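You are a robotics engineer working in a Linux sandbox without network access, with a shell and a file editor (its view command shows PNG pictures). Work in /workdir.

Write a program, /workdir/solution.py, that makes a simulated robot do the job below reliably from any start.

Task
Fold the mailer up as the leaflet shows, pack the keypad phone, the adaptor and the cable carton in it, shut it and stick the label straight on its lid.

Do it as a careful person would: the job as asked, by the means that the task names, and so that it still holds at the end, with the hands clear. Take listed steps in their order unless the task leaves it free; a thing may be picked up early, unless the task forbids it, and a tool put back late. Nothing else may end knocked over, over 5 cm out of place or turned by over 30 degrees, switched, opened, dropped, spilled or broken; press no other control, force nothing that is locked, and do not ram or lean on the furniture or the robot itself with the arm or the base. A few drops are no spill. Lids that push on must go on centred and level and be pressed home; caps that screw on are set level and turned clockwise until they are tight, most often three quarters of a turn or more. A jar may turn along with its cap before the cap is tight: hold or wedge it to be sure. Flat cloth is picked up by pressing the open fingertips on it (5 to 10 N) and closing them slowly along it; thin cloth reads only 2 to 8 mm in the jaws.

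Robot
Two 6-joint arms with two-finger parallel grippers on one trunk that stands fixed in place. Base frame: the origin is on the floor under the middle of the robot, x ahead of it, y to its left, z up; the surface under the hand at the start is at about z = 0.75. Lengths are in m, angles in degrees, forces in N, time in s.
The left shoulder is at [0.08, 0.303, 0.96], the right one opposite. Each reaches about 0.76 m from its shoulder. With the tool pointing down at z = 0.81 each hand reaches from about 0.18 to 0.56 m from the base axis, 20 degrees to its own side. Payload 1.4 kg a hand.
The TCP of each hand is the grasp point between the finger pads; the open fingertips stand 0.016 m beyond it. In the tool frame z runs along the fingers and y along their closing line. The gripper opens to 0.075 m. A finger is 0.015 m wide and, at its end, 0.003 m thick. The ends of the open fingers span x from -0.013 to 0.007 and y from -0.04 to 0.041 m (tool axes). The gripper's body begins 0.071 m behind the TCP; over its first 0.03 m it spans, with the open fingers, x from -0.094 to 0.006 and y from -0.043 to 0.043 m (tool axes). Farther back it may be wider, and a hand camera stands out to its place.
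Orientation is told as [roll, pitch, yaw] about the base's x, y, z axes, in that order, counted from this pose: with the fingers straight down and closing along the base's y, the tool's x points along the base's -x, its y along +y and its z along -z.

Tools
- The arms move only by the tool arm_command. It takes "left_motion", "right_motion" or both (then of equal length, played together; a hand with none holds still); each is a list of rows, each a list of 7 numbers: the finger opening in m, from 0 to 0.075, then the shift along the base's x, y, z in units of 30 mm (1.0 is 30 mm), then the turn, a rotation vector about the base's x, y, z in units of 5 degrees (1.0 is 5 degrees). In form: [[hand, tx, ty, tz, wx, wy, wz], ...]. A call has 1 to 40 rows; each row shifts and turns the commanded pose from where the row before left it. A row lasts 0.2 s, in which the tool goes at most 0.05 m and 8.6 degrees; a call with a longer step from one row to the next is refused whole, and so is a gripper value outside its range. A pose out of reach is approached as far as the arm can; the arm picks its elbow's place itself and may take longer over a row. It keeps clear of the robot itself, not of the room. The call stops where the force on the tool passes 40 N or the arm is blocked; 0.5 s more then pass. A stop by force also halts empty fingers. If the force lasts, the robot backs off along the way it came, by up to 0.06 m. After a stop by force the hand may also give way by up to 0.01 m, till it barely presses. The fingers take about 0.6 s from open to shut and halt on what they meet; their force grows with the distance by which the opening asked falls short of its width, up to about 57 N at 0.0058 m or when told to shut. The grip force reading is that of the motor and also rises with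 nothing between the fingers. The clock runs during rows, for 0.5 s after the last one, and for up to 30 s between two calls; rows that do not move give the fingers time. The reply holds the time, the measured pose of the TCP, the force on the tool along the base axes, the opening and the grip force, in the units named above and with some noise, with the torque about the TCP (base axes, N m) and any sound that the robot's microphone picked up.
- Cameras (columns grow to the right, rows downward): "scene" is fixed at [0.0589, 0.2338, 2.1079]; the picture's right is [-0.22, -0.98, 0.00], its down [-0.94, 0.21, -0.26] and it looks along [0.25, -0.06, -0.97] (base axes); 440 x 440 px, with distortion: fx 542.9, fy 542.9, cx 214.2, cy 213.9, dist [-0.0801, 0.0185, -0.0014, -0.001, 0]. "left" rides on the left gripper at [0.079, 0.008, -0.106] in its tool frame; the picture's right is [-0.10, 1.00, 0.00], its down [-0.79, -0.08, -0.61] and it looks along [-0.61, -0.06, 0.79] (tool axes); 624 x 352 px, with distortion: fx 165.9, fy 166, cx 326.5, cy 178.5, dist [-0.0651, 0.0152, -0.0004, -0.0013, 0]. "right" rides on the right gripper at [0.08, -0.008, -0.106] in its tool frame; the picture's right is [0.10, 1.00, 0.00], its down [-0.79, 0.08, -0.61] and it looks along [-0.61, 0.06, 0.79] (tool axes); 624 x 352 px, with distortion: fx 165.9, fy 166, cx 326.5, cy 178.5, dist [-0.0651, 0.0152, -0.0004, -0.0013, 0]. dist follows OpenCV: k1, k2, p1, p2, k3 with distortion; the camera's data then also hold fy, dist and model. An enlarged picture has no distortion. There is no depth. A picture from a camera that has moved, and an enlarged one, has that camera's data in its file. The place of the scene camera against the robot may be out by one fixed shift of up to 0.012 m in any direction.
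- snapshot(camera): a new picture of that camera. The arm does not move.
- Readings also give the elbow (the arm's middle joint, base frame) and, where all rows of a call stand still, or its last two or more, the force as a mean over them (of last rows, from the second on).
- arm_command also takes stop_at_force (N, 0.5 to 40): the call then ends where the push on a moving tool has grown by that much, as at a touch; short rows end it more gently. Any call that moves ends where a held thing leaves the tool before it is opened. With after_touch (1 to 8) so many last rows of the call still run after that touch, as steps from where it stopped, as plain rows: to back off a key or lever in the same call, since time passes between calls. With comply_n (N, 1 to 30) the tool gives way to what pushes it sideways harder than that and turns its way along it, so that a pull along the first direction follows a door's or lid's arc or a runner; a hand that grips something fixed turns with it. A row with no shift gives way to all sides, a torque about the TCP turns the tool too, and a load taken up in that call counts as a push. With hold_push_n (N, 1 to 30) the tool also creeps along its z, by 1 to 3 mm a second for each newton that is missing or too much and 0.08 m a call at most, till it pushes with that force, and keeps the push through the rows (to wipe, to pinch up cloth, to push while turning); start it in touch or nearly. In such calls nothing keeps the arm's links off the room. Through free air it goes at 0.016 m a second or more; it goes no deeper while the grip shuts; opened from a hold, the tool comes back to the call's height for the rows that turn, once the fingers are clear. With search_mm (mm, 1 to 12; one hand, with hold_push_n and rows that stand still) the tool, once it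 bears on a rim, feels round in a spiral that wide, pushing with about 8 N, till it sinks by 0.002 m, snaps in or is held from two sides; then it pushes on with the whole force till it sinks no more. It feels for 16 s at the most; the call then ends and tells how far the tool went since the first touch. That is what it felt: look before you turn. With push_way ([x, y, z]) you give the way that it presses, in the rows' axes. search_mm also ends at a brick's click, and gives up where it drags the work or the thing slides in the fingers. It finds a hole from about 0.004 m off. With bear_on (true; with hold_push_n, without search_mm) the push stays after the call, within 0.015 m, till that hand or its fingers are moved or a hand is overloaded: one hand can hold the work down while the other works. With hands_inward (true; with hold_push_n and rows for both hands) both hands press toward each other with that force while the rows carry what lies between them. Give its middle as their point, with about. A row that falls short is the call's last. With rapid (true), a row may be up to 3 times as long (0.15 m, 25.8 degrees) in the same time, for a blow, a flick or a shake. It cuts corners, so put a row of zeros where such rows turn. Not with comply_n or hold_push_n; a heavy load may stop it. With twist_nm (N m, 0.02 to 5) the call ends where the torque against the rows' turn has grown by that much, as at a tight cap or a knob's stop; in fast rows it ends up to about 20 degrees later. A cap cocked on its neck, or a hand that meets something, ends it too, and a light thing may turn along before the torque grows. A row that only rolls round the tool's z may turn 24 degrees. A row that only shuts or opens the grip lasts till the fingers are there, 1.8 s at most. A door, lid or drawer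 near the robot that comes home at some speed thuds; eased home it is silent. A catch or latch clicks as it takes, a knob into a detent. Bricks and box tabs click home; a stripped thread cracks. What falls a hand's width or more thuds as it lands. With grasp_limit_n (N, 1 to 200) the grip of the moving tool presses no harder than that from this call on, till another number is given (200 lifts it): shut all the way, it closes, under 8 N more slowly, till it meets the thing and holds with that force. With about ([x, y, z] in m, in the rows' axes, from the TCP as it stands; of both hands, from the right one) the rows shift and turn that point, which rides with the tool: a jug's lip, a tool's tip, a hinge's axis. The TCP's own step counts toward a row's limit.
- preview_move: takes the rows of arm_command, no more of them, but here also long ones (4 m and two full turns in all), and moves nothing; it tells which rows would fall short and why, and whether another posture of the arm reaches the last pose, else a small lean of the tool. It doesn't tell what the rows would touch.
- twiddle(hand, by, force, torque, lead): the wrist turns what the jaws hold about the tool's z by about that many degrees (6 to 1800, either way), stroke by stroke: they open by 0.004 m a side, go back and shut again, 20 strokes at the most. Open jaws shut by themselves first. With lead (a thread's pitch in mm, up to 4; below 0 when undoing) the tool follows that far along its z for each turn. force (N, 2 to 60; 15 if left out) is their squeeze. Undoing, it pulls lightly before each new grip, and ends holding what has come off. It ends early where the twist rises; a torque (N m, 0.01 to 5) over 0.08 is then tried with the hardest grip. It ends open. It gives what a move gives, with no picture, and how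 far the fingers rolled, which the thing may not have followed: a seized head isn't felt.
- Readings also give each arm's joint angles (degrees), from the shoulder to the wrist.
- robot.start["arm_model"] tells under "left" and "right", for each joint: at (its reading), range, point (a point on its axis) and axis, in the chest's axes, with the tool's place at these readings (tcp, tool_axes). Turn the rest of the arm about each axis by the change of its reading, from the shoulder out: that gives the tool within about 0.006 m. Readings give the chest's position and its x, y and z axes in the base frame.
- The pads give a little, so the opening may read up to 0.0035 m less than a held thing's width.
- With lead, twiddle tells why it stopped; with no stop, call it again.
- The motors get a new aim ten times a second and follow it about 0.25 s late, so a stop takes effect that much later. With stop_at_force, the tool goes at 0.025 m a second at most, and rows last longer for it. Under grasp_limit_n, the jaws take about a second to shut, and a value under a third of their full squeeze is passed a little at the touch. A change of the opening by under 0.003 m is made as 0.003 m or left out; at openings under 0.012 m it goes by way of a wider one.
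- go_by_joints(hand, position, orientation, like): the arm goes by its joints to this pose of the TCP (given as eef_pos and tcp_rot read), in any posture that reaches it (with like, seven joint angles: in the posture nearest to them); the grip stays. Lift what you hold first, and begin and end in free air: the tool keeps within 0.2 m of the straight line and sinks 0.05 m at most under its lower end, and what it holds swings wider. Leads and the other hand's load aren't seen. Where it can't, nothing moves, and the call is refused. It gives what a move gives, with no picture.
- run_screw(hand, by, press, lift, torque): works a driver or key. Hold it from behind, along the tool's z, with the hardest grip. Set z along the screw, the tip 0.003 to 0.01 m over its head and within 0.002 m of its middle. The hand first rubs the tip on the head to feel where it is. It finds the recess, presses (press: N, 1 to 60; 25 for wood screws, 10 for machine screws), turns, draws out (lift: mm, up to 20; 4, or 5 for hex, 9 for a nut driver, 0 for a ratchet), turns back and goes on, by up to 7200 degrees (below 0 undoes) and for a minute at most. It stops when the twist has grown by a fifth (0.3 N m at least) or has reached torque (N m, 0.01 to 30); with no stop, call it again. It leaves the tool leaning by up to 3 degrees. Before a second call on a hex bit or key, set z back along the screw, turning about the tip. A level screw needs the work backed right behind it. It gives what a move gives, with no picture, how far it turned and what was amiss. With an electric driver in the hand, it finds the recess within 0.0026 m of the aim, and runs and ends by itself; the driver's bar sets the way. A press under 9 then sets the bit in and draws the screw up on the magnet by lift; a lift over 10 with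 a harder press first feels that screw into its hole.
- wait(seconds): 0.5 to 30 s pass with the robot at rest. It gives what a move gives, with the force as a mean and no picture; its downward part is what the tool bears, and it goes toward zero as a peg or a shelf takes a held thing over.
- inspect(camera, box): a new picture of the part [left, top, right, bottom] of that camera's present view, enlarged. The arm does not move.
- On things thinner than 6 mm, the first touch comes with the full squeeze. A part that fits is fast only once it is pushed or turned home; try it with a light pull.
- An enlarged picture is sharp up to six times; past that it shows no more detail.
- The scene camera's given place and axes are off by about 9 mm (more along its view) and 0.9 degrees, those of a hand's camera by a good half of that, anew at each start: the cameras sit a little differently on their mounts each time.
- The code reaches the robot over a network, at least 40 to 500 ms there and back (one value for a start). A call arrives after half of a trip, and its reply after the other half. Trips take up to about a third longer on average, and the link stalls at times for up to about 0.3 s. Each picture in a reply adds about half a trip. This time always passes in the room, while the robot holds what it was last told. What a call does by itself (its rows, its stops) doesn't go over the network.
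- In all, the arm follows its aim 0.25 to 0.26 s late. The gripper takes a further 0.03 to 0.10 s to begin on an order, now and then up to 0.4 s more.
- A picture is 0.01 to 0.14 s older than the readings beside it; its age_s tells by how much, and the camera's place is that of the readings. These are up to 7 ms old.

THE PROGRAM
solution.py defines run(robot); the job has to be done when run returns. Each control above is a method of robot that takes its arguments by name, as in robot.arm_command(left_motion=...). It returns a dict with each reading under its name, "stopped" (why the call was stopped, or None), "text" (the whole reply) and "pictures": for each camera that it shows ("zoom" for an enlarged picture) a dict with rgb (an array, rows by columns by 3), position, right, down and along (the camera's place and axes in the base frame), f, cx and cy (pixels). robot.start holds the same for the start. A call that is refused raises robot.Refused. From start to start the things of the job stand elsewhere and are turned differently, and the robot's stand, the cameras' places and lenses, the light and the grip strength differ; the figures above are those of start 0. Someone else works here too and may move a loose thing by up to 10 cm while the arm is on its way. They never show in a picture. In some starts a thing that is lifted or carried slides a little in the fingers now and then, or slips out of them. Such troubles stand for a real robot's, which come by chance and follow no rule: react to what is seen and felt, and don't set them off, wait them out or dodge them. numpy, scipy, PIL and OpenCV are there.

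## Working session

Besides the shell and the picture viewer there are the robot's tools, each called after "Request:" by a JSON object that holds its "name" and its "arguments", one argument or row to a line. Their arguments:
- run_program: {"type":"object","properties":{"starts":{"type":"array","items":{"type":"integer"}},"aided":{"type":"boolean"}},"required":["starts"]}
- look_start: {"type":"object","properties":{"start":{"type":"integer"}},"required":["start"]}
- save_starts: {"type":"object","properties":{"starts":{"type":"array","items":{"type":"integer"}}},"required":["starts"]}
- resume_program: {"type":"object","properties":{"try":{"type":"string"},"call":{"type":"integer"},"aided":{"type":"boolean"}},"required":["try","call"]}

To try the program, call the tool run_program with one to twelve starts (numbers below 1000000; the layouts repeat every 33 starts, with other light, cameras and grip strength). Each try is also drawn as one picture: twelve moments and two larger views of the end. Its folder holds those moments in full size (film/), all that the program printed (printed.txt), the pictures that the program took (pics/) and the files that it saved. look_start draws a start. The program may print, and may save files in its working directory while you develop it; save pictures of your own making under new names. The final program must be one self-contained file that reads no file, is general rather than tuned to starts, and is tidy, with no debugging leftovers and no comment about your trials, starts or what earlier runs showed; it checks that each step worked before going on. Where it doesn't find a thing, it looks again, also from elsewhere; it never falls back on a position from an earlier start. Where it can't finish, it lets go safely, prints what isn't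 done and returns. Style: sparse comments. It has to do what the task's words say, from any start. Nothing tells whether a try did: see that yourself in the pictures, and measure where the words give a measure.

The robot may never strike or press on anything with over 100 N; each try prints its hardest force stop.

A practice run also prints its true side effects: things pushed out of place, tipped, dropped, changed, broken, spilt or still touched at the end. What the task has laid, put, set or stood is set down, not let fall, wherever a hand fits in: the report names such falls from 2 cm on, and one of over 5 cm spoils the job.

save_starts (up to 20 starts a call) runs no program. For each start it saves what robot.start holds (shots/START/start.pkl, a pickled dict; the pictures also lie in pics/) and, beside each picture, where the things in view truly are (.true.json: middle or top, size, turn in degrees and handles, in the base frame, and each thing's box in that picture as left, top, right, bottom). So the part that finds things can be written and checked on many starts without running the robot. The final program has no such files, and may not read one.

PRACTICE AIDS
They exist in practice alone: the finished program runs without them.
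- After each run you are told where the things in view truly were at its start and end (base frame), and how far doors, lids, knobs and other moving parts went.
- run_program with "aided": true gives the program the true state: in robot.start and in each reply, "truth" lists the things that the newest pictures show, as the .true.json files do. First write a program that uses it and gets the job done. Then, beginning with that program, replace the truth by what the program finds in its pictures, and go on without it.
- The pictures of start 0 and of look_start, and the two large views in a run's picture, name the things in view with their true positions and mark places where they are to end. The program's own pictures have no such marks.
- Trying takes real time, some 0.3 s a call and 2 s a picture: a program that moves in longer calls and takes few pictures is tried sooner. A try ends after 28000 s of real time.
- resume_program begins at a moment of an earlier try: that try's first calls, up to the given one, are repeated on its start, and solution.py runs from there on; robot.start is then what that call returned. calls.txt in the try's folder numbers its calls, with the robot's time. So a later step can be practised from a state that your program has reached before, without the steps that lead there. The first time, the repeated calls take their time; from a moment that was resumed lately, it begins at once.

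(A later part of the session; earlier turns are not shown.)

```bash
cd /workdir && grep -n "^####" runs/097_start132/log.txt | tail -3; tail -110 runs/097_start132/log.txt | cut -c1-200
```

```text
647:#### fold_flaps call 558 t=907 real 1868
673:#### shut call 579 t=939 real 1926
716:#### FAIL stick_label Traceback (most recent call last):
540 hold_fron+8 R[-60 -50 39] F[0 -1 22] w3 g57 m[1 -1 2] -0 bw=89 fw=90 lfe=90 rbe=90 rfe=90 riw=95 rlwg=92 row=90 rwt=84
   .measure 0.30 (0.373 0.122 7) err [ 1 -1  1] -1 t0 {'back': 89.0, 'lid': -0.4} [89.4, -1.0, 89.8]
   track [373. 122.] 6.8 {} True
541 seen m[1 -1 1] -1 bw=89 fw=90 lfe=90 rbe=90 rfe=90 riw=95 rlwg=92 row=90 rwt=84
   .carry True
542 fold_wing+2 L[77 170 143] F[1 1 1] w0 m[1 -1 1] 0 bw=89 fw=90 llwg=7 rbe=90 rfe=90 riw=95 rlwg=92 row=90 rwt=84
543 fold_wing+3 L[86 124 114] F[0 2 0] w0 m[1 -1 1] 0 fw=90 lbe=90 llwg=7 lwt=82 rbe=90 rfe=90 riw=95 rlwg=92 row=90 rwt=84
544 follow+5 L[35 119 114] F[5 0 0] w0 m[1 -1 3] 0 t2 fw=91 lbe=90 llwg=25 lwt=82 rbe=90 rfe=90 riw=95 rlwg=92 row=90 rwt=84
545 follow+5 L[21 116 116] F[2 0 0] w0 m[0 0 3] 0 t2 fw=91 llwg=43 low=90 lwt=82 rbe=90 rfe=90 riw=95 rlwg=92 row=90 rwt=84
546 follow+5 L[15 106 116] F[0 1 0] w0 m[0 0 3] 0 t1 fw=91 liw=97 llwg=61 low=90 lwt=82 rbe=90 rfe=90 riw=95 row=90 rwt=84
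547 follow+5 L[16 88 117] F[2 3 0] w0 m[0 0 2] 0 fw=90 liw=97 llwg=90 low=90 lwt=82 rbe=90 rfe=90 riw=95 row=90 rwt=84
548 follow+5 L[24 69 116] F[2 2 0] w0 m[0 0 1] 0 fw=90 liw=97 llwg=119 low=90 lwt=82 l=-2 rfe=90 riw=95 row=90 rwt=84
549 follow+5 L[36 56 116] F[-1 1 1] w0 m[0 0 1] 0 fw=90 liw=97 llwg=143 lwt=82 l=-4 rfe=90 riw=95 row=90 rwt=84 tf=61
550 follow+5 L[49 50 114] F[-2 1 2] w0 m[0 0 1] 0 fw=90 llwg=164 lwt=82 l=-5 rbe=90 rfe=90 riw=95 row=90 rwt=84 tf=61
551 follow+5 L[60 51 118] F[-4 0 1] w0 m[0 0 1] 0 fw=90 llwg=172 lwt=82 l=-8 rbe=90 rfe=90 riw=95 row=90 rwt=84 tf=61
552 fold_wing+7 L[41 146 114] F[-2 -1 1] w0 m[0 0 1] 0 fw=90 lbe=90 llwg=89 lwt=82 rbe=90 rfe=90 riw=95 rlwg=92 row=90 rwt=84
   ~park l[ 1 -1  2]
554 release+2 R[-54 -45 46] F[-1 -1 -2] w3 g57 m[1 0 2] 0 bw=89 fw=90 lfe=90 rbe=90 rfe=90 riw=95 rlwg=92 row=90 rwt=84
555 release+3 R[-51 -42 48] F[0 -1 0] w26 m[1 0 1] 0 bw=89 fw=90 lfe=90 rbe=90 rfe=90 riw=95 rlwg=92 row=90 rwt=84
556 let_go+3 R[-53 -112 124] F[0 0 -2] w26 m[1 0 1] 0 bw=89 fw=90 rbe=90 rfe=90 riw=95 rlwg=92 row=90 rwt=84 tf=61
   ~park r[-1  0  1]
   .measure 0.27 (0.373 0.122 6) err [1 0 1] 0 t0 {'back': 89.0, 'lid': -1.0} [89.2, -1.2, 90.0]
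   track [373. 122.] 6.5 {} True
558 seen m[1 0 1] 0 lfe=90 llwg=89 lwt=82
   .see_folds tuck 60/61 right wing 95/92 left wing 90/89
#### fold_flaps call 558 t=907 real 1868
558 #### m[1 0 1] 0 lfe=90 llwg=89 lwt=82
== ckpt fold_flaps call 558
559 shut_lid+5 L[54 11 239] F[-2 0 0] w54 m[1 0 1] 0 bw=89 lbe=90 liw=97 llwg=89 low=90 lwt=82 rlwg=92 rwt=84 tf=61
560 follow+5 L[54 11 200] F[3 -2 1] w54 m[1 0 1] 0 bw=89 lbe=90 liw=97 llwg=89 low=90 lwt=82 rlwg=92 rwt=84 tf=61
561 follow+5 L[55 10 206] F[0 0 0] w54 m[1 0 1] 0 bw=89 lbe=90 liw=97 llwg=89 low=90 lwt=82 rlwg=92 rwt=84 tf=61
562 follow+5 L[56 10 204] F[1 -1 1] w54 m[1 0 1] 0 bw=89 lbe=90 liw=97 llwg=89 low=90 lwt=82 rlwg=92 rwt=84 tf=61
563 follow+5 L[39 12 184] F[2 -1 2] w54 m[1 0 1] 0 bw=90 fw=90 lbe=90 liw=97 llwg=89 lwt=82 l=3 rlwg=92 rwt=84 tf=76
564 follow+5 L[27 11 167] F[0 -1 2] w54 m[1 0 1] 0 bw=90 fw=90 lbe=90 liw=97 llwg=89 lwt=82 l=7 rlwg=92 rwt=84 tf=93
565 follow+5 L[24 11 154] F[0 2 3] w54 m[1 0 1] 0 bw=91 fw=90 lbe=90 liw=97 llwg=89 lwt=82 l=10 rlwg=92 rwt=84 tf=108
566 follow+5 L[12 10 147] F[1 -1 3] w44 m[1 0 1] 0 bw=91 fw=90 liw=97 llwg=89 low=90 lwt=82 l=12 rlwg=92 rwt=84 tf=111
567 follow+5 L[4 9 135] F[2 0 4] w44 m[1 0 1] 0 bw=91 fw=90 liw=97 llwg=89 low=90 lwt=82 l=19 rlwg=92 rwt=84 tf=116
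568 follow+5 L[-3 8 113] F[0 0 5] w44 g2 m[1 0 1] 0 bw=91 fw=90 liw=97 llwg=89 low=90 lwt=82 l=31 rlwg=92 rwt=84 tf=126
569 follow+5 L[-12 8 103] F[2 1 4] w44 g4 m[1 0 1] 0 bw=91 fw=90 lfe=90 liw=97 llwg=89 lwt=82 l=42 rlwg=92 rwt=84 tf=124
570 follow+5 L[-22 8 86] F[0 -1 4] w44 g4 m[1 0 1] 0 bw=91 fw=90 lfe=90 liw=97 llwg=89 lwt=82 l=60 rlwg=92 rwt=84 tf=119
571 follow+5 L[-26 9 72] F[-1 0 4] w44 g4 m[1 0 1] 0 bw=91 fw=90 lfe=90 liw=97 llwg=89 low=90 lwt=82 l=72 rlwg=92 tf=116
572 press_lid+6 L[-34 9 74] F[1 -1 3] w47 m[-2 0 1] 0 bw=91 fw=89 lfe=90 liw=97 llwg=89 low=90 lwt=82 l=73 rlwg=92 tf=102
573 press_lid+6 L[-41 11 73] F[2 1 3] w56 m[-6 0 1] 0 bw=91 fw=89 lfe=90 liw=97 llwg=89 low=90 lwt=82 l=78 rlwg=92 tf=100
574 press_lid+6 L[-43 11 66] F[0 0 2] w56 m[-6 0 1] 0 bw=91 fw=89 lfe=90 liw=97 llwg=89 low=90 lwt=82 l=88 rlwg=92 tf=92
575 press_lid+6 L[-42 10 61] F[0 -2 12] w56 m[-6 0 1] 0 bw=91 fw=89 lfe=90 liw=97 llwg=89 low=90 lwt=82 l=91 rlwg=92 tf=88
576 press_lid+7 L[-42 10 60] F[-1 -1 20] w56 m[-6 0 1] 0 bw=91 fw=89 lfe=90 liw=97 llwg=89 low=90 lwt=82 l=91 rlwg=92 tf=88
577 let_go+3 L[-40 12 153] F[0 1 -2] w56 m[-6 0 1] 0 bw=91 fw=89 lfe=90 liw=97 llwg=89 lwt=82 l=91 rlwg=92 rwt=84 tf=88
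   ~park l[ 1 -2  1]
   .measure 0.32 (0.366 0.122 7) err [ 1 -1  1] 0 t0 {'back': 91.0, 'lid': 90.6} [91.2, 91.4, 89.2]
   track [366. 122.] 6.9 {} True
579 seen m[1 -1 1] 0 lfe=90 low=90 lwt=82
#### shut call 579 t=939 real 1926
579 #### m[1 -1 1] 0 lfe=90 low=90 lwt=82
== ckpt shut call 579
   .fit_label (0.616 -0.264 94) 0.0750 0.34
   .fit_label (0.239 -0.207 -41) 0.0750 0.17
582 views+5 R[-65 -499 252] F[-3 1 -1] w75 m[1 -1 1] 0 lfe=90 low=90 lwt=82
   ~park r[1 1 0]
   .fit_label (0.522 -0.131 8) 0.0750 0.86
   .find_label (0.522 -0.131 8) [ 9  4 75] 1 t0
585 pinch_lab+3 R[59 -322 145] F[0 -1 1] w30 m[1 -1 1] 0 rbe=90 rfe=90 riw=95 rlwg=92 row=90 rwt=84
586 pinch_lab+4 R[73 -320 121] F[-2 0 2] w30 m[1 -1 1] 0 rbe=90 rfe=90 riw=95 rlwg=92 row=90 rwt=84
   .fit_label (0.528 -0.125 8) 0.0767 0.98
588 follow+5 R[88 -315 87] F[-2 1 2] w30 m[1 -1 1] 0 rbe=90 rfe=90 riw=95 rlwg=92 row=90 rwt=84
589 follow+5 R[86 -314 84] F[0 1 1] w30 m[1 -1 1] 0 rbe=90 rfe=90 riw=95 rlwg=92 row=90 rwt=84
590 follow+5 R[114 -303 78] F[-2 0 1] w27 m[1 -1 1] 0 bw=91 rbe=90 rfe=90 riw=95 rlwg=92 row=90 rwt=84
591 pinch_lab+12 R[116 -303 81] F[-3 -1 3] w0 m[1 -1 1] 0 rbe=90 rfe=90 riw=95 rlwg=92 row=90 rwt=84
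   .pinch_label 0.07674155287836679 (0.528 -0.125 8) [ 2 -1 81] 1 t0 55.2 0.0
592 peel_labe+4 R[117 -304 83] F[3 0 -4] w0 m[1 -1 1] 0 rbe=90 rfe=90 riw=95 rlwg=92 row=90 rwt=84
593 peel_labe+4 R[117 -304 86] F[-1 -1 -1] w0 m[1 -1 1] 0 rbe=90 rfe=90 riw=95 rlwg=92 row=90 rwt=84
594 peel_labe+4 R[123 -295 113] F[2 0 -2] w0 m[1 -1 1] 0 rbe=90 rfe=90 riw=95 rlwg=92 row=90 rwt=84
595 peel_labe+4 R[124 -290 126] F[1 -1 -2] w0 m[1 -1 1] 0 bw=91 rbe=90 rfe=90 riw=95 rlwg=92 row=90 rwt=84
596 peel_labe+4 R[125 -283 141] F[0 1 -2] w0 m[1 -1 1] 0 bw=91 rbe=90 rfe=90 riw=95 rlwg=92 row=90 rwt=84
597 peel_labe+4 R[127 -278 156] F[2 0 -1] w0 m[1 -1 1] 0 rbe=90 rfe=90 riw=95 rlwg=92 row=90 rwt=84
598 peel_labe+4 R[114 -273 174] F[2 0 0] w0 m[1 -1 1] 0 bw=91 rbe=90 rfe=90 riw=95 rlwg=92 row=90 rwt=84
   .peel_label True [ -4  31 159] 5 t38 54.8
599 lay_label+3 R[-17 -37 117] F[-1 1 1] w0 m[1 -1 1] 0 bw=91 fw=89 l=91 rbe=90 rfe=90 riw=95 rlwg=92 row=90 rwt=84 tf=88
600 lay_label+5 R[-22 -37 78] F[0 -1 -2] w0 m[1 -1 1] 0 bw=91 fw=89 l=91 rbe=90 rfe=90 riw=95 rlwg=92 row=90 rwt=84 tf=88
601 follow+5 R[-23 -36 77] F[-1 -2 3] w0 m[1 -1 1] 0 bw=91 fw=89 l=91 rbe=90 rfe=90 riw=95 rlwg=92 row=90 rwt=84 tf=88
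602 follow+5 R[-23 -36 77] F[0 0 4] w0 m[1 -1 1] 0 bw=91 fw=89 l=91 rbe=90 rfe=90 riw=95 rlwg=92 row=90 rwt=84 tf=88
603 follow+5 R[-23 -36 77] F[1 -1 4] w0 m[1 -1 1] 0 bw=91 fw=89 l=91 rbe=90 rfe=90 riw=95 rlwg=92 row=90 rwt=84 tf=88
604 follow+5 R[-23 -36 77] F[0 1 1] w0 m[1 -1 1] 0 bw=91 fw=89 l=91 rbe=90 rfe=90 riw=95 rlwg=92 row=90 rwt=84 tf=88
   .fit_label (0.365 0.121 0) 0.0665 0.34
   .see_label None [-3 -3 72] -3 t8
606 stick_lab+7 R[-54 -85 151] F[2 0 -2] w0 m[1 -1 1] 0 bw=91 fw=89 l=91 rbe=90 rfe=90 riw=95 rlwg=92 row=90 rwt=84 tf=88
   ~park r[ 5  8 -1]
   .fit_label (0.600 -0.265 94) 0.0750 0.27
   .fit_label (0.236 -0.213 -40) 0.0750 0.12
610 views+5 R[-75 -506 256] F[-2 1 0] w75 m[1 -1 1] 0 lfe=90 low=90 lwt=82
   ~park r[ 7  9 -1]
   .fit_label (0.253 -0.448 -6) 0.0750 0.02
613 views+5 R[-126 -419 256] F[0 0 0] w75 m[1 -1 1] 0 lfe=90 lwt=82 rwt=84
   ~park r[ 5  9 -1]
   .fit_label (0.344 -0.316 -71) 0.0750 0.27
#### FAIL stick_label Traceback (most recent call last):
  File "solution.py", line 2693, in steps
    try: step()
         ~~~~^^
  File "solution.py", line 2418, in stick_label
    self.take_label()
    ~~~~~~~~~~~~~~~^^
  File "solution.py", line 2163, in take_label
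    self.find_label()
    ~~~~~~~~~~~~~~~^^
  File "solution.py", line 2598, in g
    r = f(self, *a, **k)
  File "solution.py", line 2134, in find_label
    raise Trouble("the label is not to be seen")
<run_path>.Trouble: the label is not to be seen
```

```bash
cd /workdir && for s in 134 109 118; do n=$(grep -n "arm was blocked" runs/097_start$s/log.txt | head -1 | cut -d: -f1); echo "== $s"; sed -n "$((n-5)),$((n+9))p" runs/097_start$s/log.txt | cut -c1-130; done; for s in 123 132 143 153 124 100 104 113; do echo "== $s"; grep -B3 -m1 "raise_bac+1[0-9]" runs/097_start$s/log.txt | cut -c1-120; done
```

```text
== 134
258 follow+5 L[51 62 122] F[3 0 0] w0 m[4 -7 14] -0 t6 bw=97 llwg=3 l=2 rbe=-2 row=3 rwt=2
259 follow+5 L[11 43 117] F[2 -1 -1] w0 m[4 -6 2] -0 bw=113 l=4
260 follow+5 L[-12 25 96] F[1 0 0] w0 m[4 -6 2] -0 bw=128 fw=47 l=4
261 follow+5 L[-10 25 66] F[0 1 4] w0 m[4 -6 2] -0 bw=137 fw=47 l=7 rbe=-2
262 follow+5 L[-1 23 53] F[2 2 6] w0 m[4 -6 2] -0 bw=140 fw=47 lbe=-6 l=7 rbe=-6
  [263] STOP stopped in row 2 (left hand): the arm was blocked (hand on something outside); the commanded pose is now the measured
264 recover+7 R[-22 -189 -2] F[0 0 25] w0 m[-14 -5 2] 4 bw=122
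264 follow+5 L[14 21 50] F[1 0 1] w0 m[-14 -5 2] 4 bw=122
265 raise_bac+12 L[66 79 107] F[-2 0 0] w0 m[-16 -5 2] 5 bw=76
266 let_go+3 L[65 169 128] F[-1 -2 0] w0 m[-16 -5 2] 5 llwg=2
267 let_go+3 R[-22 -189 119] F[-1 -1 -1] w0 m[-16 -5 2] 4 llwg=2
   .rejoin left
   ~park l[14 -7 10] r[9 2 6]
   .measure 0.30 (0.362 -0.020 16) err [ 3 -6  2] -1 t0 {'back': 72.6, 'lid': 0.0} [76.1, 0.4, 47.0]
   track [362. -20.] 16.0 {'back': 73} True
== 109
223 follow+5 L[54 64 136] F[3 2 1] w0 m[3 -2 16] 0 t6 bw=93 llwg=5 l=3 rbe=-2 row=3 rwt=2
224 follow+5 L[5 41 106] F[2 0 0] w0 m[3 -2 2] 0 bw=118 l=4
225 follow+5 L[-18 31 88] F[2 -2 1] w0 m[3 -2 2] 0 bw=132 fw=48 l=4
226 follow+5 L[-10 28 66] F[2 0 2] w0 m[3 -2 2] 0 bw=137 fw=48 l=8 rbe=-2
227 follow+5 L[-4 26 53] F[2 1 6] w0 m[3 -2 2] 0 bw=140 fw=48 l=9 rbe=-6
  [228] STOP stopped in row 2 (left hand): the arm was blocked (hand on something outside); the commanded pose is now the measured
229 recover+7 R[-25 -190 -4] F[-1 1 27] w0 m[-10 0 2] 3 bw=128
229 follow+5 L[12 25 50] F[0 -1 0] w0 m[-10 0 2] 3 bw=128
230 raise_bac+12 L[70 77 109] F[-1 0 0] w0 m[-12 0 2] 4 bw=78
231 let_go+3 L[68 168 132] F[-3 -2 1] w0 m[-12 0 2] 4 
232 let_go+3 R[-22 -190 119] F[0 0 -2] w0 m[-12 0 2] 4 
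   .rejoin left
   ~park l[14 -6  8] r[6 4 6]
   .measure 0.34 (0.385 -0.000 13) err [ 2 -1  2] 0 t0 {'back': 74.0, 'lid': 0.0} [77.7, 0.6, 47.5]
   track [385.  -0.] 12.9 {'back': 74} True
== 118
229 follow+5 L[53 61 125] F[2 1 -1] w0 m[4 -1 8] 0 t3 bw=94 llwg=4 l=3 row=3
230 follow+5 L[13 45 115] F[5 -1 0] w0 m[4 -1 2] 0 bw=112 l=4
231 follow+5 L[-15 33 88] F[2 0 0] w0 m[4 -1 2] 0 bw=131 fw=50 l=4
232 follow+5 L[-12 27 68] F[3 0 3] w0 m[4 -1 2] 0 bw=137 fw=50 l=8 rbe=-2
233 follow+5 L[-5 24 54] F[3 2 7] w0 m[4 -1 2] 0 bw=140 fw=50 l=9 rbe=-6
  [234] STOP stopped in row 2 (left hand): the arm was blocked (hand on something outside); the commanded pose is now the measured
235 recover+7 R[-22 -187 -1] F[-1 0 26] w0 m[2 -2 2] 1 bw=135 fw=49
235 follow+5 L[12 20 52] F[1 0 1] w0 m[2 -2 2] 1 bw=135 fw=49
236 raise_bac+12 L[68 81 108] F[-1 0 2] w0 m[1 -1 2] 1 bw=86 llwg=2
237 let_go+3 L[66 171 127] F[0 -2 -1] w0 m[1 -1 2] 1 
238 let_go+3 R[-23 -188 120] F[-1 1 -2] w0 m[1 -1 2] 1 
   .rejoin left
   ~park l[17 -5 11] r[7 2 5]
   .measure 0.34 (0.372 -0.037 19) err [ 3 -1  2] 0 t0 {'back': 76.0, 'lid': 0.0} [86.0, 1.2, 49.4]
   track [372. -37.] 18.9 {'back': 76} True
== 123
164 follow+5 L[-15 28 65] F[0 0 4] w0 m[5 -6 2] -1 bw=138 fw=51 llwg=8 l=10 rbe=-4
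165 follow+5 L[-6 26 52] F[3 1 8] w0 m[5 -6 2] -1 bw=141 fw=51 lbe=-8 llwg=8 l=10 rbe=-8
166 follow+5 L[-4 31 42] F[4 0 10] w0 m[5 -6 2] -1 bw=144 fw=51 lbe=-15 llwg=8 l=8 rbe=-15
167 raise_bac+12 L[83 70 117] F[-2 -1 1] w0 m[5 -6 2] -1 bw=81 lbe=-4 llwg=8 l=2 rbe=-4
== 132
228 follow+5 L[-16 29 66] F[1 1 4] w0 m[3 -2 2] 1 bw=138 fw=48 llwg=7 l=11 rbe=-3
229 follow+5 L[-2 25 53] F[3 2 6] w0 m[3 -2 2] 1 bw=141 fw=48 lbe=-7 llwg=7 l=9 rbe=-7
230 follow+5 L[2 29 42] F[6 0 11] w0 m[3 -2 2] 1 bw=144 fw=48 lbe=-14 llwg=7 l=4 rbe=-14
231 raise_bac+12 L[85 70 118] F[-3 -1 1] w0 m[3 -2 2] 1 bw=81 lbe=-3 llwg=7 l=2 rbe=-3
== 143
227 follow+5 L[-19 29 67] F[0 0 4] w0 m[5 -6 2] 0 bw=138 fw=48 llwg=3 l=12 rbe=-3
228 follow+5 L[-4 26 54] F[2 1 7] w0 m[5 -6 2] 0 bw=140 fw=48 lbe=-7 llwg=3 l=9 rbe=-7
229 follow+5 L[3 31 41] F[7 0 10] w0 m[4 -6 2] 0 bw=143 fw=48 lbe=-13 llwg=3 l=2 rbe=-13
230 raise_bac+12 L[82 70 120] F[-3 -3 0] w0 m[4 -6 2] 0 bw=84 lbe=-2 llwg=3 l=2 rbe=-2
== 153
253 follow+5 L[-12 28 67] F[0 1 2] w0 m[1 2 2] 0 bw=136 fw=49 l=8 rbe=-2
254 follow+5 L[-1 26 52] F[2 0 6] w0 m[1 2 2] 0 bw=139 fw=49 lbe=-5 l=8 rbe=-5
255 follow+5 L[5 29 41] F[6 0 11] w0 m[1 2 1] 0 bw=142 fw=49 lbe=-11 l=2 rbe=-11
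256 raise_bac+12 L[80 77 113] F[-3 0 1] w0 m[1 2 2] 0 bw=84 llwg=2 l=2
== 124
196 follow+5 L[-13 31 66] F[1 1 3] w0 m[0 5 2] 1 bw=138 fw=48 l=9 rbe=-3
197 follow+5 L[-3 26 52] F[2 2 6] w0 m[0 5 2] 1 bw=140 fw=48 lbe=-6 l=9 rbe=-6
198 follow+5 L[1 29 43] F[6 0 11] w0 m[0 5 2] 1 bw=143 fw=48 lbe=-13 l=6 rbe=-13
199 raise_bac+12 L[82 70 119] F[-2 0 2] w0 m[-1 5 2] 1 bw=85 lbe=-2 llwg=2 l=2 rbe=-2
== 100
204 follow+5 L[-11 26 67] F[1 0 2] w0 m[3 2 2] 1 bw=137 fw=47 llwg=6 l=7 rbe=-2
205 follow+5 L[-5 24 54] F[2 2 5] w0 m[3 2 2] 1 bw=140 fw=47 lbe=-7 llwg=6 l=9 rbe=-7
206 follow+5 L[-2 30 42] F[6 -1 12] w0 m[3 2 2] 1 bw=144 fw=47 lbe=-13 llwg=6 l=8
207 raise_bac+12 L[83 71 118] F[-1 -1 1] w0 m[3 2 2] 1 bw=82 lbe=-3 llwg=6 l=2 rbe=-3
== 104
207 follow+5 L[-16 29 65] F[1 0 4] w0 m[11 1 2] 1 bw=138 fw=48 l=11 rbe=-3
208 follow+5 L[-3 26 52] F[3 1 6] w0 m[11 1 2] 1 bw=141 fw=48 lbe=-8 l=8 rbe=-8
209 follow+5 L[0 30 42] F[5 0 12] w0 m[11 1 2] 1 bw=145 fw=48 lbe=-16 l=6
210 raise_bac+12 L[81 70 117] F[-2 -1 2] w0 m[11 1 2] 1 bw=85 lbe=-5 llwg=2 l=2 rbe=-5
== 113
176 follow+5 L[-14 29 65] F[3 0 3] w0 m[-5 -1 2] 1 bw=138 fw=50 l=11 rbe=-3
177 follow+5 L[-2 26 52] F[1 1 6] w0 m[-5 -1 2] 1 bw=141 fw=50 lbe=-8 l=8 rbe=-8
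178 follow+5 L[1 29 43] F[6 1 10] w0 m[-5 -1 2] 1 bw=144 fw=50 lbe=-14 l=5 rbe=-14
179 raise_bac+12 L[84 70 117] F[-2 -1 0] w0 m[-5 -1 2] 1 bw=83 lbe=-3 llwg=2 l=2 rbe=-3
```

```bash
cd /workdir && ls runs/097_start132/pics | tail -24; cat src/c_map.py src/c_eyes.py
```

```text
589_zoom.json
589_zoom.png
607_zoom.json
607_zoom.png
628_zoom.json
628_zoom.png
629_zoom.json
629_zoom.png
631_zoom.json
631_zoom.png
633_right.json
633_right.png
637_zoom.json
637_zoom.png
655_zoom.json
655_zoom.png
658_zoom.json
658_zoom.png
659_zoom.json
659_zoom.png
661_right.json
661_right.png
664_right.json
664_right.png


def corners_of(u0, u1, v0, v1, z=0.0):
    return np.array([(u0, v0, z), (u1, v0, z), (u1, v1, z), (u0, v1, z)])


def oblong(length, width, grow=0.0):
    return -length / 2 - grow, length / 2 + grow, -width / 2 - grow, width / 2 + grow


class Map:
    """A picture laid out flat at some height over the bench, with its colours sorted."""

    def __init__(self, view, centre, radius, cell, z=0.0):
        steps = cell * np.arange(-int(radius / cell), int(radius / cell) + 1)
        self.x, self.y = np.meshgrid(centre[0] + steps, centre[1] + steps, indexing="ij")
        px = view.project(np.dstack([self.x, self.y, np.full_like(self.x, BENCH + z)]))
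        hue = view.sample(view.hue, px)
        self.cell, self.seen = cell, view.shows(px)
        self.slant = (centre[:2] - view.o[:2]) / (view.o[2] - BENCH)
        self.light = view.sample(view.log, px)[..., 1]
        self.warm = ramp(hue[..., 1] - hue[..., 0], 0.26, 0.44) * self.seen
        self.green = ramp(hue[..., 0], 0.05, 0.13) * ramp(hue.sum(2), -0.12, -0.02) * self.seen
        self.red = cv2.blur(hue[..., 0] + 0.48 * hue[..., 1], (3, 3)) < -0.035
        self.wood = (hue[..., 1] - hue[..., 0] > 0.56) & self.seen
        self.cold = (1 - self.warm) * self.seen
        self.plain = self.cold * (1 - self.green)
        self.white = self.plain * ramp(self.light, -0.05, 0.15)
        self.dark = self.plain * ramp(self.light, 0.25, 0.05)

    def cells(self, P):
        return (np.asarray(P)[..., :2] - (self.x[0, 0], self.y[0, 0])) / self.cell

    def painted(self, *polygons):
        mask = np.zeros(self.x.shape, np.uint8)
        for corners in polygons:
            cv2.fillPoly(mask, [np.round(self.cells(corners)[:, ::-1] * 8).astype(np.int32)], 1, shift=3)
        return mask > 0

    def mean(self, layer, frame, box):
        return layer[self.painted(frame.out(corners_of(*box)))].mean()

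    def match(self, parts, yaws, height=0.0):
        """The frame in which these (layer, box, box to leave out) of this height fit best, and their mean fit."""
        smear = np.outer((-0.5, 0, 0.5), height * self.slant)
        n = int((max(np.hypot(*corners_of(*box)[:, :2].T).max() for _, box, _ in parts) + smear.max()) / self.cell) + 1
        grid, best = self.cell * np.moveaxis(np.mgrid[-n:n + 1, -n:n + 1], 0, 2) + smear[:, None, None], (-1.0,)
        for yaw in yaws:
            u, v = np.moveaxis(grid @ rz(yaw)[:2, :2], 3, 0)

            def inside(u0, u1, v0, v1):
                return ramp(np.min([u - u0, u1 - u, v - v0, v1 - v], 0).max(0), -self.cell / 2, self.cell / 2)

            score = 0
            for layer, box, hole in parts:
                kernel = inside(*box) - (inside(*hole) if hole else 0)
                score += cv2.filter2D(layer.astype(np.float32), -1, kernel / kernel.sum(), borderType=cv2.BORDER_CONSTANT)
            peak = np.unravel_index(score.argmax(), score.shape)
            best = max(best, (score[peak] / len(parts), self.x[peak], self.y[peak], yaw))
        return best[0], Frame(*best[1:])


class Thing:
    """One of the things to pack: its body's size, its colour, the least fit that tells it, and the length of its pins."""

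    def __init__(self, name, size, colour, least, pins=0.0):
        self.name, self.colour, self.least, self.pins = name, colour, least, pins
        self.length, self.width, self.height = size
        self.frame, self.doubts, self.missed = None, 0, []

    def box(self, grow=0.0):
        u0, u1, v0, v1 = oblong(self.length, self.width, grow)
        return u0, u1 + self.pins, v0, v1

    def fingers(self):
        return oblong(0.04, self.width + 0.044)

    def match(self, top, yaws, colour, others=()):
        body = oblong(self.length, self.width)
        taken = top.painted(*(other.frame.out(corners_of(*other.box(0.003))) for other in others if other.frame))
        return top.match([(getattr(top, colour) * ~taken, body, None), (top.warm, oblong(self.length, self.width, 0.014), body)], yaws, self.height)

    def search(self, view, centre, radius, colour, others):
        """How well the thing fits in at best, and its frame there, which points to the end with the pins."""
        _, rough = self.match(Map(view, centre, radius, 0.004, self.height / 2), range(-90, 90, 10), colour, others)
        top = Map(view, rough.o, 0.1, 0.0015, self.height / 2)
        score, frame = self.match(top, rough.yaw + np.arange(-12, 13, 2), colour, others)
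        u, v = (vec(self.length, self.width) + self.height * abs(top.slant @ frame.R[:2, :2])) / 2 + 0.005
        both = [Frame(*frame.o[:2], frame.yaw + turn) for turn in (0, 180)]
        ends = [top.mean(top.warm, f, (u, u + 0.01, -0.013, 0.013)) for f in both]
        free = min(max(ends) if self.pins else min(ends), *(top.mean(top.warm, f, (-u, u, v, v + 0.01)) for f in both))
        return score - 0.2 * (1 - free), both[np.argmin(ends)]

    def in_place(self, view):
        score, frame = self.match(Map(view, self.frame.o, 0.11, 0.003, self.height / 2), self.frame.yaw + np.arange(-24, 25, 6), "cold")
        return score > 0.72 and frame.near(self.frame, 0.022, 15)


def things_to_pack():
    return [Thing("keypad phone", (0.108, 0.047, 0.017), "plain", 0.75), Thing("adaptor", (0.052, 0.038, 0.023), "white", 0.82, 0.02),
            Thing("cable carton", (0.064, 0.042, 0.018), "green", 0.75)]


LABEL = (0.064, 0.09)
FEEDER_HEIGHT = 0.075
FEEDER = (-0.032, 0.112, -0.061, 0.061)


def search_label(view, centre, radius):
    """The white label with its dark feeder behind it."""
    top, sheet = Map(view, centre, radius, 0.004, FEEDER_HEIGHT), oblong(*LABEL)
    paper = cv2.morphologyEx(top.plain - top.dark, cv2.MORPH_CLOSE, np.ones((3, 3), np.uint8))
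    return top.match([(paper, sheet, None), (top.dark, (0.036, 0.1, -0.055, 0.055), None),
                      (1 - paper, oblong(*LABEL, 0.012), sheet)], range(-90, 91, 6))


def fit_label(view, frame, z, spread, reaches):
    """Fits the label's edges; gives its frame, its height, and the share of its edges that was found."""
    corners = corners_of(*oblong(*LABEL))
    s = np.linspace(0.06, 0.94, 16)[:, None]
    edge = np.concatenate([a + s * (b - a) for a, b in zip(corners, np.roll(corners, -1, 0))])
    way = np.repeat(np.roll(corners, -1, 0) - corners, len(s), 0) / 100
    whiteness = view.log[..., 2]

    def shown(x, P=edge):
        return view.project(frame.out(P @ expm(x[3:]).T + x[:3] + (0, 0, z)))

    x = np.zeros(6)
    for reach in reaches:
        px = shown(x)
        normal = (shown(x, edge + way) - px)[:, ::-1] * (-1, 1)
        normal *= np.sign(((px - px.mean(0)) * normal).sum(1))[:, None] / np.linalg.norm(normal, axis=1)[:, None]
        steps = np.arange(-reach - 2, reach + 2.1, 0.5)
        line = np.exp(view.sample(whiteness, px[:, None] + normal[:, None] * steps[:, None]))
        paper = np.percentile(line[:, :len(steps) // 2], 85)
        drop = (np.minimum(line[:, :-8], paper) - line[:, 8:]) / paper
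        strong = (drop > 0.6 * drop.max(1, keepdims=True)) & (drop > 0.15)
        last = drop.shape[1] - 1 - strong[:, ::-1].argmax(1)
        near = strong & (np.arange(drop.shape[1]) > last[:, None] - 10)
        found = near.any(1)
        offset = (near * drop) @ steps[4:-4] / np.maximum((near * drop).sum(1), 1e-6)
        seen = px + normal * offset[:, None]

        def misses(x):
            return np.r_[((shown(x) - seen) * normal).sum(1) * found, 2 * x / spread]

        x = least_squares(misses, x, x_scale=spread, loss="cauchy", f_scale=max(1.0, reach / 6)).x
    share = (found & (abs(misses(x)[:-6]) < 1.5)).mean()
    return Frame(*frame.out(x[:3])[:2], frame.yaw + np.degrees(x[5])), z + x[2], share


def about(view_pivot, pivot, axes):
    """The shifts and turns about one pivot that unit moves along and about these axes make at another."""
    return np.block([[axes, np.cross(axes.T, view_pivot - pivot).T], [np.zeros((3, 3)), axes]])


class Eyes:
    """The three cameras, with what has been learnt of their errors and those of the arms."""

    SCENE_SPREAD = vec(0.008, 0.008, 0.012, 0.015, 0.015, 0.015)
    FINGER_TIPS = np.array([(0.006, -0.039, TIP), (0.006, 0.039, TIP)])

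    def __init__(self, rig):
        self.rig = rig
        self.scene_error = np.zeros(6)
        self.scene = View(rig.robot.start["pictures"]["scene"])
        self.tones = {camera: View(picture).tone() for camera, picture in rig.robot.start["pictures"].items()}

    def take(self, camera, box=None):
        """A picture as the robot gives it, with the state of the arm that carries the camera."""
        if box is None:
            picture = self.rig.robot.snapshot(camera=camera)["pictures"][camera]
        else:
            picture = self.rig.robot.inspect(camera=camera, box=[int(b) for b in box])["pictures"]["zoom"]
        view, arm = View(picture, self.tones[camera]), self.rig.arm.get(camera)
        return camera, view, arm and arm.reading, arm and arm.error_terms(arm.q)

    def placed(self, shot):
        camera, view, tool, terms = shot
        if camera == "scene":
            return view.moved(self.scene_error, view.o)
        errors = self.rig.arm[camera].errors
        mount = np.r_[tool.R @ errors[-6:-3], tool.R @ errors[-3:]]
        return view.moved(mount, view.o).moved(terms @ errors[:-6], tool.p)

    def look(self, camera, box=None):
        return self.placed(self.take(camera, box))

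    def scene_box(self, centre, radius):
        view = self.scene.moved(self.scene_error, self.scene.o)
        half = min(radius * view.f[0] / ((centre - view.o) @ view.R[:, 2]), view.size.min() / 2 - 1)
        middle = np.clip(view.project(centre), half, view.size - 1 - half)
        return [*(middle - half), *(middle + half)]

    def overview(self, centre, radius):
        return self.look("scene", self.scene_box(centre, radius))

    def finger_tips(self, shots):
        """The pixels of the two open fingertips: the peaks of what stays dark in all these pictures."""
        _, view, tool, _ = shots[0]
        light, found = np.max([shot[1].rgb[..., 0] for shot in shots], 0).astype(float), []
        expected = view.project(tool.p + self.FINGER_TIPS @ tool.R.T)
        mm = np.linalg.norm(expected[0] - expected[1]) / 78
        for x, y in expected:
            left, top = int(x - 14 * mm), int(y - 14 * mm)
            patch = cv2.GaussianBlur(light[top:int(y + 22 * mm), left:int(x + 14 * mm)], (0, 0), 0.8)
            dark = patch < 0.55 * np.median(patch[:int(6 * mm)])
            count, labels, stats, _ = cv2.connectedComponentsWithStats(dark.astype(np.uint8))
            if count < 2:
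                return None
            ys, xs = np.nonzero(labels == 1 + stats[1:, cv2.CC_STAT_AREA].argmax())
            found.append((left + xs[ys < ys.min() + mm].mean(), top + ys.min() - 0.5))
        shift = np.array(found) - expected
        return np.array(found) if (abs(shift[0] - shift[1]) < (7 * mm, 2.5 * mm)).all() else None

    def calibrate(self, shots, tips, mailer):
        """Fits the errors of arms and cameras, and the blank's place, to pictures of the flat blank."""
        n = len(Arm.MEAN)
        part = {"left": slice(0, n), "right": slice(n, 2 * n), "scene": slice(2 * n, 2 * n + 6)}
        spread = np.r_[Arm.SPREAD, Arm.SPREAD, self.SCENE_SPREAD, 0.1, 0.1, 0.5]
        mean = np.r_[Arm.MEAN, Arm.MEAN, np.zeros(9)]
        sightings = [self.first_sight(shot, mailer) for shot in shots]
        for _ in range(3):
            now = np.r_[self.rig.arm["left"].errors, self.rig.arm["right"].errors, self.scene_error, 0, 0, 0]
            blocks = []
            for shot, (seen, pivot, covariance) in ((a, b) for a, b in zip(shots, sightings) if b):
                camera, view, tool, terms = shot
                placed, frame, A = self.placed(shot), mailer.frame, np.zeros((6, len(now)))
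                turn = frame.R @ seen.R @ placed.R.T
                y = np.r_[frame.out(seen.o) - pivot - turn @ (placed.o - pivot), logm(turn)]
                A[:, -3:] = -about(pivot, frame.o, np.eye(3))[:, [0, 1, 5]]
                if camera == "scene":
                    A[:, part[camera]] = about(pivot, placed.o, np.eye(3))
                else:
                    A[:, part[camera]] = np.c_[terms, about(pivot, placed.o, tool.R)]
                root = np.linalg.inv(np.linalg.cholesky(covariance + np.diag([0.0008] * 3 + [0.003] * 3) ** 2))
                blocks.append((root @ A, root @ y))
            for shot, px in tips:
                camera, view, tool, _ = shot
                errors, A = self.rig.arm[camera].errors[-6:], np.zeros((4, len(now)))

                def shown(e):
                    mounted = view.moved(np.r_[tool.R @ e[:3], tool.R @ e[3:]], view.o)
                    return mounted.project(tool.p + self.FINGER_TIPS @ tool.R.T).ravel() / (0.003 * view.f[0])

                A[:, part[camera].stop - 6:part[camera].stop] = np.transpose(
                    [(shown(errors + d) - shown(errors)) / 1e-5 for d in 1e-5 * np.eye(6)])
                blocks.append((A, px.ravel() / (0.003 * view.f[0]) - shown(errors)))
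            weights = np.ones(len(blocks))
            for _ in range(4):
                step = np.linalg.lstsq(np.vstack([np.diag(1 / spread)] + [w * A for w, (A, _) in zip(weights, blocks)]),
                                       np.concatenate([(mean - now) / spread] + [w * y for w, (_, y) in zip(weights, blocks)]),
                                       rcond=None)[0]
                misfit = np.array([np.mean((A @ step - y) ** 2) for A, y in blocks])
                weights = 1 / np.sqrt(1 + misfit / 4)
            for hand in HANDS:
                self.rig.arm[hand].errors = (now + step)[part[hand]]
            self.scene_error = (now + step)[part["scene"]]
            mailer = mailer.varied(step[-3:])
        return mailer, misfit

    def first_sight(self, shot, mailer):
        """The camera's pose in the blank's frame, as this picture alone gives it."""
        camera, _, tool, _ = shot
        view = self.placed(shot)
        pivot = mailer.frame.o if camera == "scene" else tool.p
        score, near = search_blank(view, mailer.frame)
        x, covariance, share = fit_outline(lambda x: ([view.moved(x, pivot)], near),
                                           vec(0.02, 0.02, 0.02, 0.1, 0.1, 0.1), (16, 12, 8, 5, 3, 3))
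        if share < 0.3:
            return None
        seen = view.moved(x, pivot)
        seen.o, seen.R = near.frame.into(seen.o), near.frame.R.T @ seen.R
        return seen, pivot, covariance
```

View /workdir/runs/097_start132/pics/655_zoom.png

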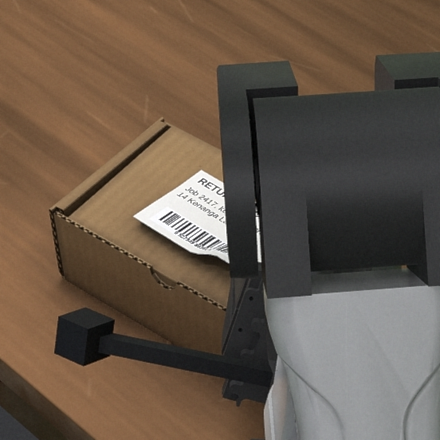

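View /workdir/runs/097_start132/pics/631_zoom.png

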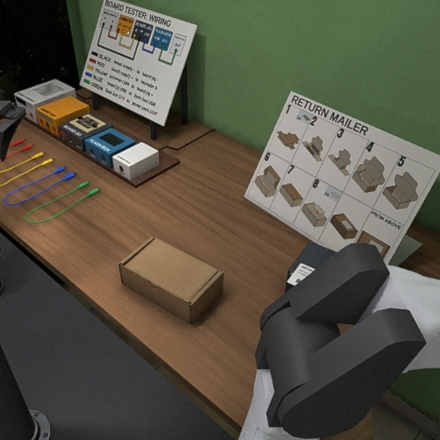

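```bash
cd /workdir && cat dev.py | sed -n 1,200p; grep -h "see_label\|fit_label .*0.0665" runs/09[567]_start*/log.txt | awk '/fit_label/{printf "%s ", $NF} /see_label None/{printf "NONE "}' | fold -w 200
```

```text
# ---------------- development only ----------------
import base64, pickle, zlib, traceback
import time, builtins
np.set_printoptions(precision=3, suppress=True, linewidth=200)
_log = open('log.txt', 'w')


def print(*a, **k):
    builtins.print(*a, **k, file=_log, flush=True)


Top = Job
while Top.__subclasses__(): Top = Top.__subclasses__()[0]


def freeze(o):
    if isinstance(o, Job): return ('@', 'Job', freeze(vars(o) | {'relief': None}))
    if isinstance(o, Spy): return ('@spy',)
    if isinstance(o, dict): return {k: freeze(v) for k, v in o.items() if k not in ('pictures', 'truth', 'text')}
    if isinstance(o, list): return [freeze(v) for v in o]
    if type(o).__name__ in ('Rig', 'Arm', 'Pose', 'Frame', 'Eyes', 'View', 'Mailer', 'Job', 'Thing', 'Room', 'Map'):
        d = {k: v for k, v in vars(o).items() if not (type(o).__name__ == 'Eyes' and k == 'rig') and k not in ('log', 'hue')}
        if 'relief' in d: d['relief'] = None
        if 'rgb' in d: d['rgb'] = None
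        if type(o).__name__ == 'Map': d = {k: d[k] for k in ('x', 'y', 'cell')}
        return ('@', type(o).__name__, freeze(d))
    return o


def thaw(o, spy):
    if isinstance(o, tuple) and len(o) and isinstance(o[0], str) and o[0] == '@spy': return spy
    if isinstance(o, tuple) and len(o) and isinstance(o[0], str) and o[0] == '@':
        x = object.__new__(Top if o[1] == "Job" else globals()[o[1]]); vars(x).update(thaw(o[2], spy))
        if o[1] == 'Pose' and 'push' in vars(x): x.load = np.r_[x.push, cross(TIP * x.R[:, 2], x.push)]
        return x
    if isinstance(o, dict): return {k: thaw(v, spy) for k, v in o.items()}
    if isinstance(o, list): return [thaw(v, spy) for v in o]
    return o


class Spy:
    def __init__(s, robot):
        s.r = robot; s.start = robot.start; s.Refused = robot.Refused; s.n = 0; s.parts = {}; s.seen = []; s.note(robot.start)
        s.job = None; s.fmax = 0

    def note(s, r):
        s.clock = r.get('clock') or getattr(s, 'clock', 0)
        for t in r.get('truth') or []: s.parts[t['name']] = t
        if r.get('truth'): s.seen = [t['name'] for t in r['truth']]

    def __getattr__(s, name):
        f = getattr(s.r, name)

        def call(**k):
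            r = f(**k); s.n += 1; s.note(r)
            if r['stopped']: print('  [%d] STOP' % s.n, r['stopped'][:200], r.get('left_contact_force'), r.get('right_contact_force'))
            for l in r['text'].split('\n'):
                if name == 'arm_command' and l.strip() and not l.startswith(('clock', 'left_', 'right_', 'chest', 'left joints', 'right joints', 'stops so far', 'stopped in')): print('  [%d] >>' % s.n, l[:220])
            return r
        return call


SPY = None
ONLY = []


def ckpt(name):
    pickle.dump((SPY.n, freeze(SPY.job), SPY.parts), open('ck_%s.pkl' % name, 'wb')); print('== ckpt', name, 'call', SPY.n)


def say(tag='', *hands):
    s, j = SPY, SPY.job
    f = j.mailer.frame; out = '%d %s' % (s.n, tag)
    for h in hands:
        a = j.rig.arm[h]
        out += ' %s%s F%s w%.0f' % (h[0].upper(), np.round(f.into(a.actual.point()) * 1000).astype(int), np.round(a.force @ f.R).astype(int), a.reading.w * 1000) + (' g%.0f' % j.rig.reply[h + '_grasp_force'] if j.rig.reply[h + '_grasp_force'] > 2 and a.reading.w > .001 else '')
    if 'mailer' in s.parts:
        m = s.parts['mailer']
        out += ' m%s %.0f' % (np.round(f.into(m['centre']) * 1000).astype(int), wrap(m['yaw'] + 90 - f.yaw)) + (' t%.0f' % m['tilt'] if m['tilt'] else '')
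        out += ' ' + ' '.join('%s=%.0f' % (''.join(x[0] for x in n.split()[1:]) + ('g' if 'wing' in n else ''), s.parts[n]['now']) for n in sorted(s.seen) if 'now' in s.parts[n] and abs(s.parts[n]['now']) > 1.4 and (not ONLY or any(o in n for o in ONLY)))
    print(out.replace('[ ', '[').replace('[ ', '[').replace('   ', ' ').replace('  ', ' '))


def zoom(c=(0, 0, 0.03), r=0.17):
    return SPY.job.eyes.overview(SPY.job.mailer.frame.out(c), r)


def begin(robot):
    global SPY
    SPY = Spy(robot)
    if STATE:
        SPY.n, frozen, parts = pickle.loads(zlib.decompress(base64.b64decode(STATE)))
        SPY.parts = parts | SPY.parts
        SPY.job = thaw(frozen, SPY); SPY.job.eyes.rig = SPY.job.rig; SPY.job.arm = SPY.job.rig.arm
        if not hasattr(SPY.job.eyes, 'tones'): SPY.job.eyes.tones = {c: View(p).tone() for c, p in robot.start['pictures'].items()}
    else:
        SPY.job = Top(SPY)
    return SPY.job


def cheat(gauge=(0.010, -0.002)):
    m = SPY.parts['mailer']; j = SPY.job
    j.mailer = Mailer(Frame(m['centre'][0] - gauge[0], m['centre'][1] - gauge[1], wrap(m['yaw'] + 90)), j.mailer.folds)


import sys
QUIET = [False]
_move = Rig.move


def _logged(self, *a, **k):
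    ok = _move(self, *a, **k)
    f = sys._getframe(1)
    while f.f_code.co_name in ('nudge', '<lambda>', 'go', '<genexpr>'): f = f.f_back
    if not QUIET[0] and f.f_code.co_name not in ('park', 'calibrate'):
        say('%s+%d' % (f.f_code.co_name[:9], f.f_lineno - f.f_code.co_firstlineno), *[h for h in HANDS if h in k])
    return ok


Rig.move = _logged


_track = Job.track


def _tracked(self, *a, **k):
    r = _track(self, *a, **k); f = self.frame
    print('   track', np.round(f.o[:2] * 1000), '%.1f' % f.yaw, {n: round(self.mailer.folds[n]) for n in a}, r); say('seen')
    return r


Job.track = _tracked


def watch(cls, name, show=None):
    f = getattr(cls, name)

    def g(self, *a, **k):
        r = f(self, *a, **k)
        print('   .%s' % name, *(show(self, r, *a) if show else [r])); return r
    setattr(cls, name, g)


def true_of(name, frame=None):
    t = SPY.parts.get(name)
    if not t: return '-'
    m = SPY.parts['mailer']; f = SPY.job.frame
    if frame == 'box':
        F = Frame(*m['centre'][:2], m['yaw'] + 90); return '%s %.0f t%.0f' % (np.round(F.into(t['centre']) * 1000).astype(int), wrap(t['yaw'] + 90 - F.yaw), t['tilt'])
    return '%s %.0f t%.0f' % (np.round(frame.into(t['centre']) * 1000).astype(int), wrap(t['yaw'] + 90 - frame.yaw, 180), t['tilt'])


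def P3(f): return '(%.3f %.3f %.0f)' % tuple(f.place if isinstance(f, Frame) else f)


watch(Job, 'find_blank', lambda j, r: [P3(j.frame), true_of('mailer', j.frame)])
watch(Job, 'calibrate', lambda j, r, *a: [np.round(r, 1), P3(j.frame), true_of('mailer', j.frame)])
watch(Job, 'measure', lambda j, r, *a: ['%.2f' % r[0], P3(r[1].frame), 'err', true_of('mailer', r[1].frame), {n: round(float(r[1].folds[n]), 1) for n in ('back', 'lid', *a[0])}, [SPY.parts.get('mailer %s' % n, {}).get('now') for n in ('back wall', 'lid', 'front wall')]])
watch(Job, 'see_folds', lambda j, r, *a: ['%s %d/%.0f' % (n, j.mailer.folds[n], now(n.replace('wing', 'lid wing').replace('tuck', 'tuck flap'))) for n in a])
watch(Thing, 'in_place')
watch(Rig, 'previews')
_cover = Relief.cover
MEAS = []


def dump(view, mailer, names, span, kind='meas'):
    d = {k: v for k, v in vars(view).items() if k not in ('log', 'hue', 'rgb')}
    pickle.dump((SPY.n, cv2.imencode('.png', view.rgb[..., ::-1])[1], d, SPY.job.eyes.tones['scene'], mailer.frame.place, dict(mailer.folds), names, span, dict(SPY.parts)),
                open('%s_%03d.pkl' % (kind, SPY.n), 'wb'))


def _covered(relief, mailer, names, span):
    if SPY.n not in MEAS: MEAS.append(SPY.n); dump(relief.view, SPY.job.mailer, names, span)
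    return _cover(relief, mailer, names, span)


Relief.cover = _covered


_fit_label = fit_label


def fit_label(view, frame, z, spread, reaches):
    if z == LID: dump(view, Mailer(frame), (), 0, 'lab')
    r = _fit_label(view, frame, z, spread, reaches); print('   .fit_label', P3(r[0]), '%.4f %.2f' % r[1:]); return r


watch(Room, 'plan', lambda j, r, *a: ['%.1f' % r[0], *map(P3, r[1].values()), [t.name for t in r[3]], 'edge %.3f' % j.edge])
watch(Thing, 'search', lambda t, r, *a: [t.name, a[3], '%.2f' % r[0], P3(r[1]), true_of(t.name, r[1])])
watch(Packer, 'pick', lambda j, r, t, *a: [r, t.name, a, 'w%.0f' % (1000 * j.arm['left'].reading.w)])
watch(Packer, 'set_down', lambda j, r, t, *a: [r, t.name, true_of(t.name, 'box')])
for _n in ('scoop_front', 'raise_side', 'roll_side', 'carry', 'travel', 'draw'): watch(Worker, _n)
watch(Packer, 'pack', lambda j, r, t: [t.name, true_of(t.name, 'box')])
watch(Folder, 'pry_front', lambda j, r, u: [r, u])
watch(Job, 'see_front', lambda j, r: [r, now('front wall')])
watch(Folder, 'front_stands', lambda j, r, h: [r, now('front wall'), j.ear_shift])
watch(Arm, 'rejoin', lambda a, r: [a.name])
_park = Job.park
0.84 0.84 1.00 0.77 0.73 0.83 0.77 1.00 0.69 0.69 1.00 0.81 0.78 0.83 1.00 0.67 0.67 1.00 0.83 0.83 0.84 1.00 0.69 0.69 1.00 0.77 0.81 1.00 0.78 0.77 1.00 0.67 0.61 1.00 0.64 0.66 1.00 0.70 0.70 0.70 
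1.00 0.66 0.73 1.00 0.75 0.70 0.81 1.00 0.86 0.84 0.86 1.00 0.80 0.78 0.81 1.00 0.78 0.70 0.83 1.00 0.67 0.67 1.00 0.83 0.78 0.84 0.84 1.00 0.69 0.69 0.83 1.00 0.78 0.72 1.00 0.75 0.75 0.83 0.81 1.00 
0.83 0.83 1.00 0.70 0.66 1.00 0.34 NONE 0.84 0.86 1.00 0.58 0.53 0.59 0.52 1.00 0.84 0.84 0.86 1.00 
```

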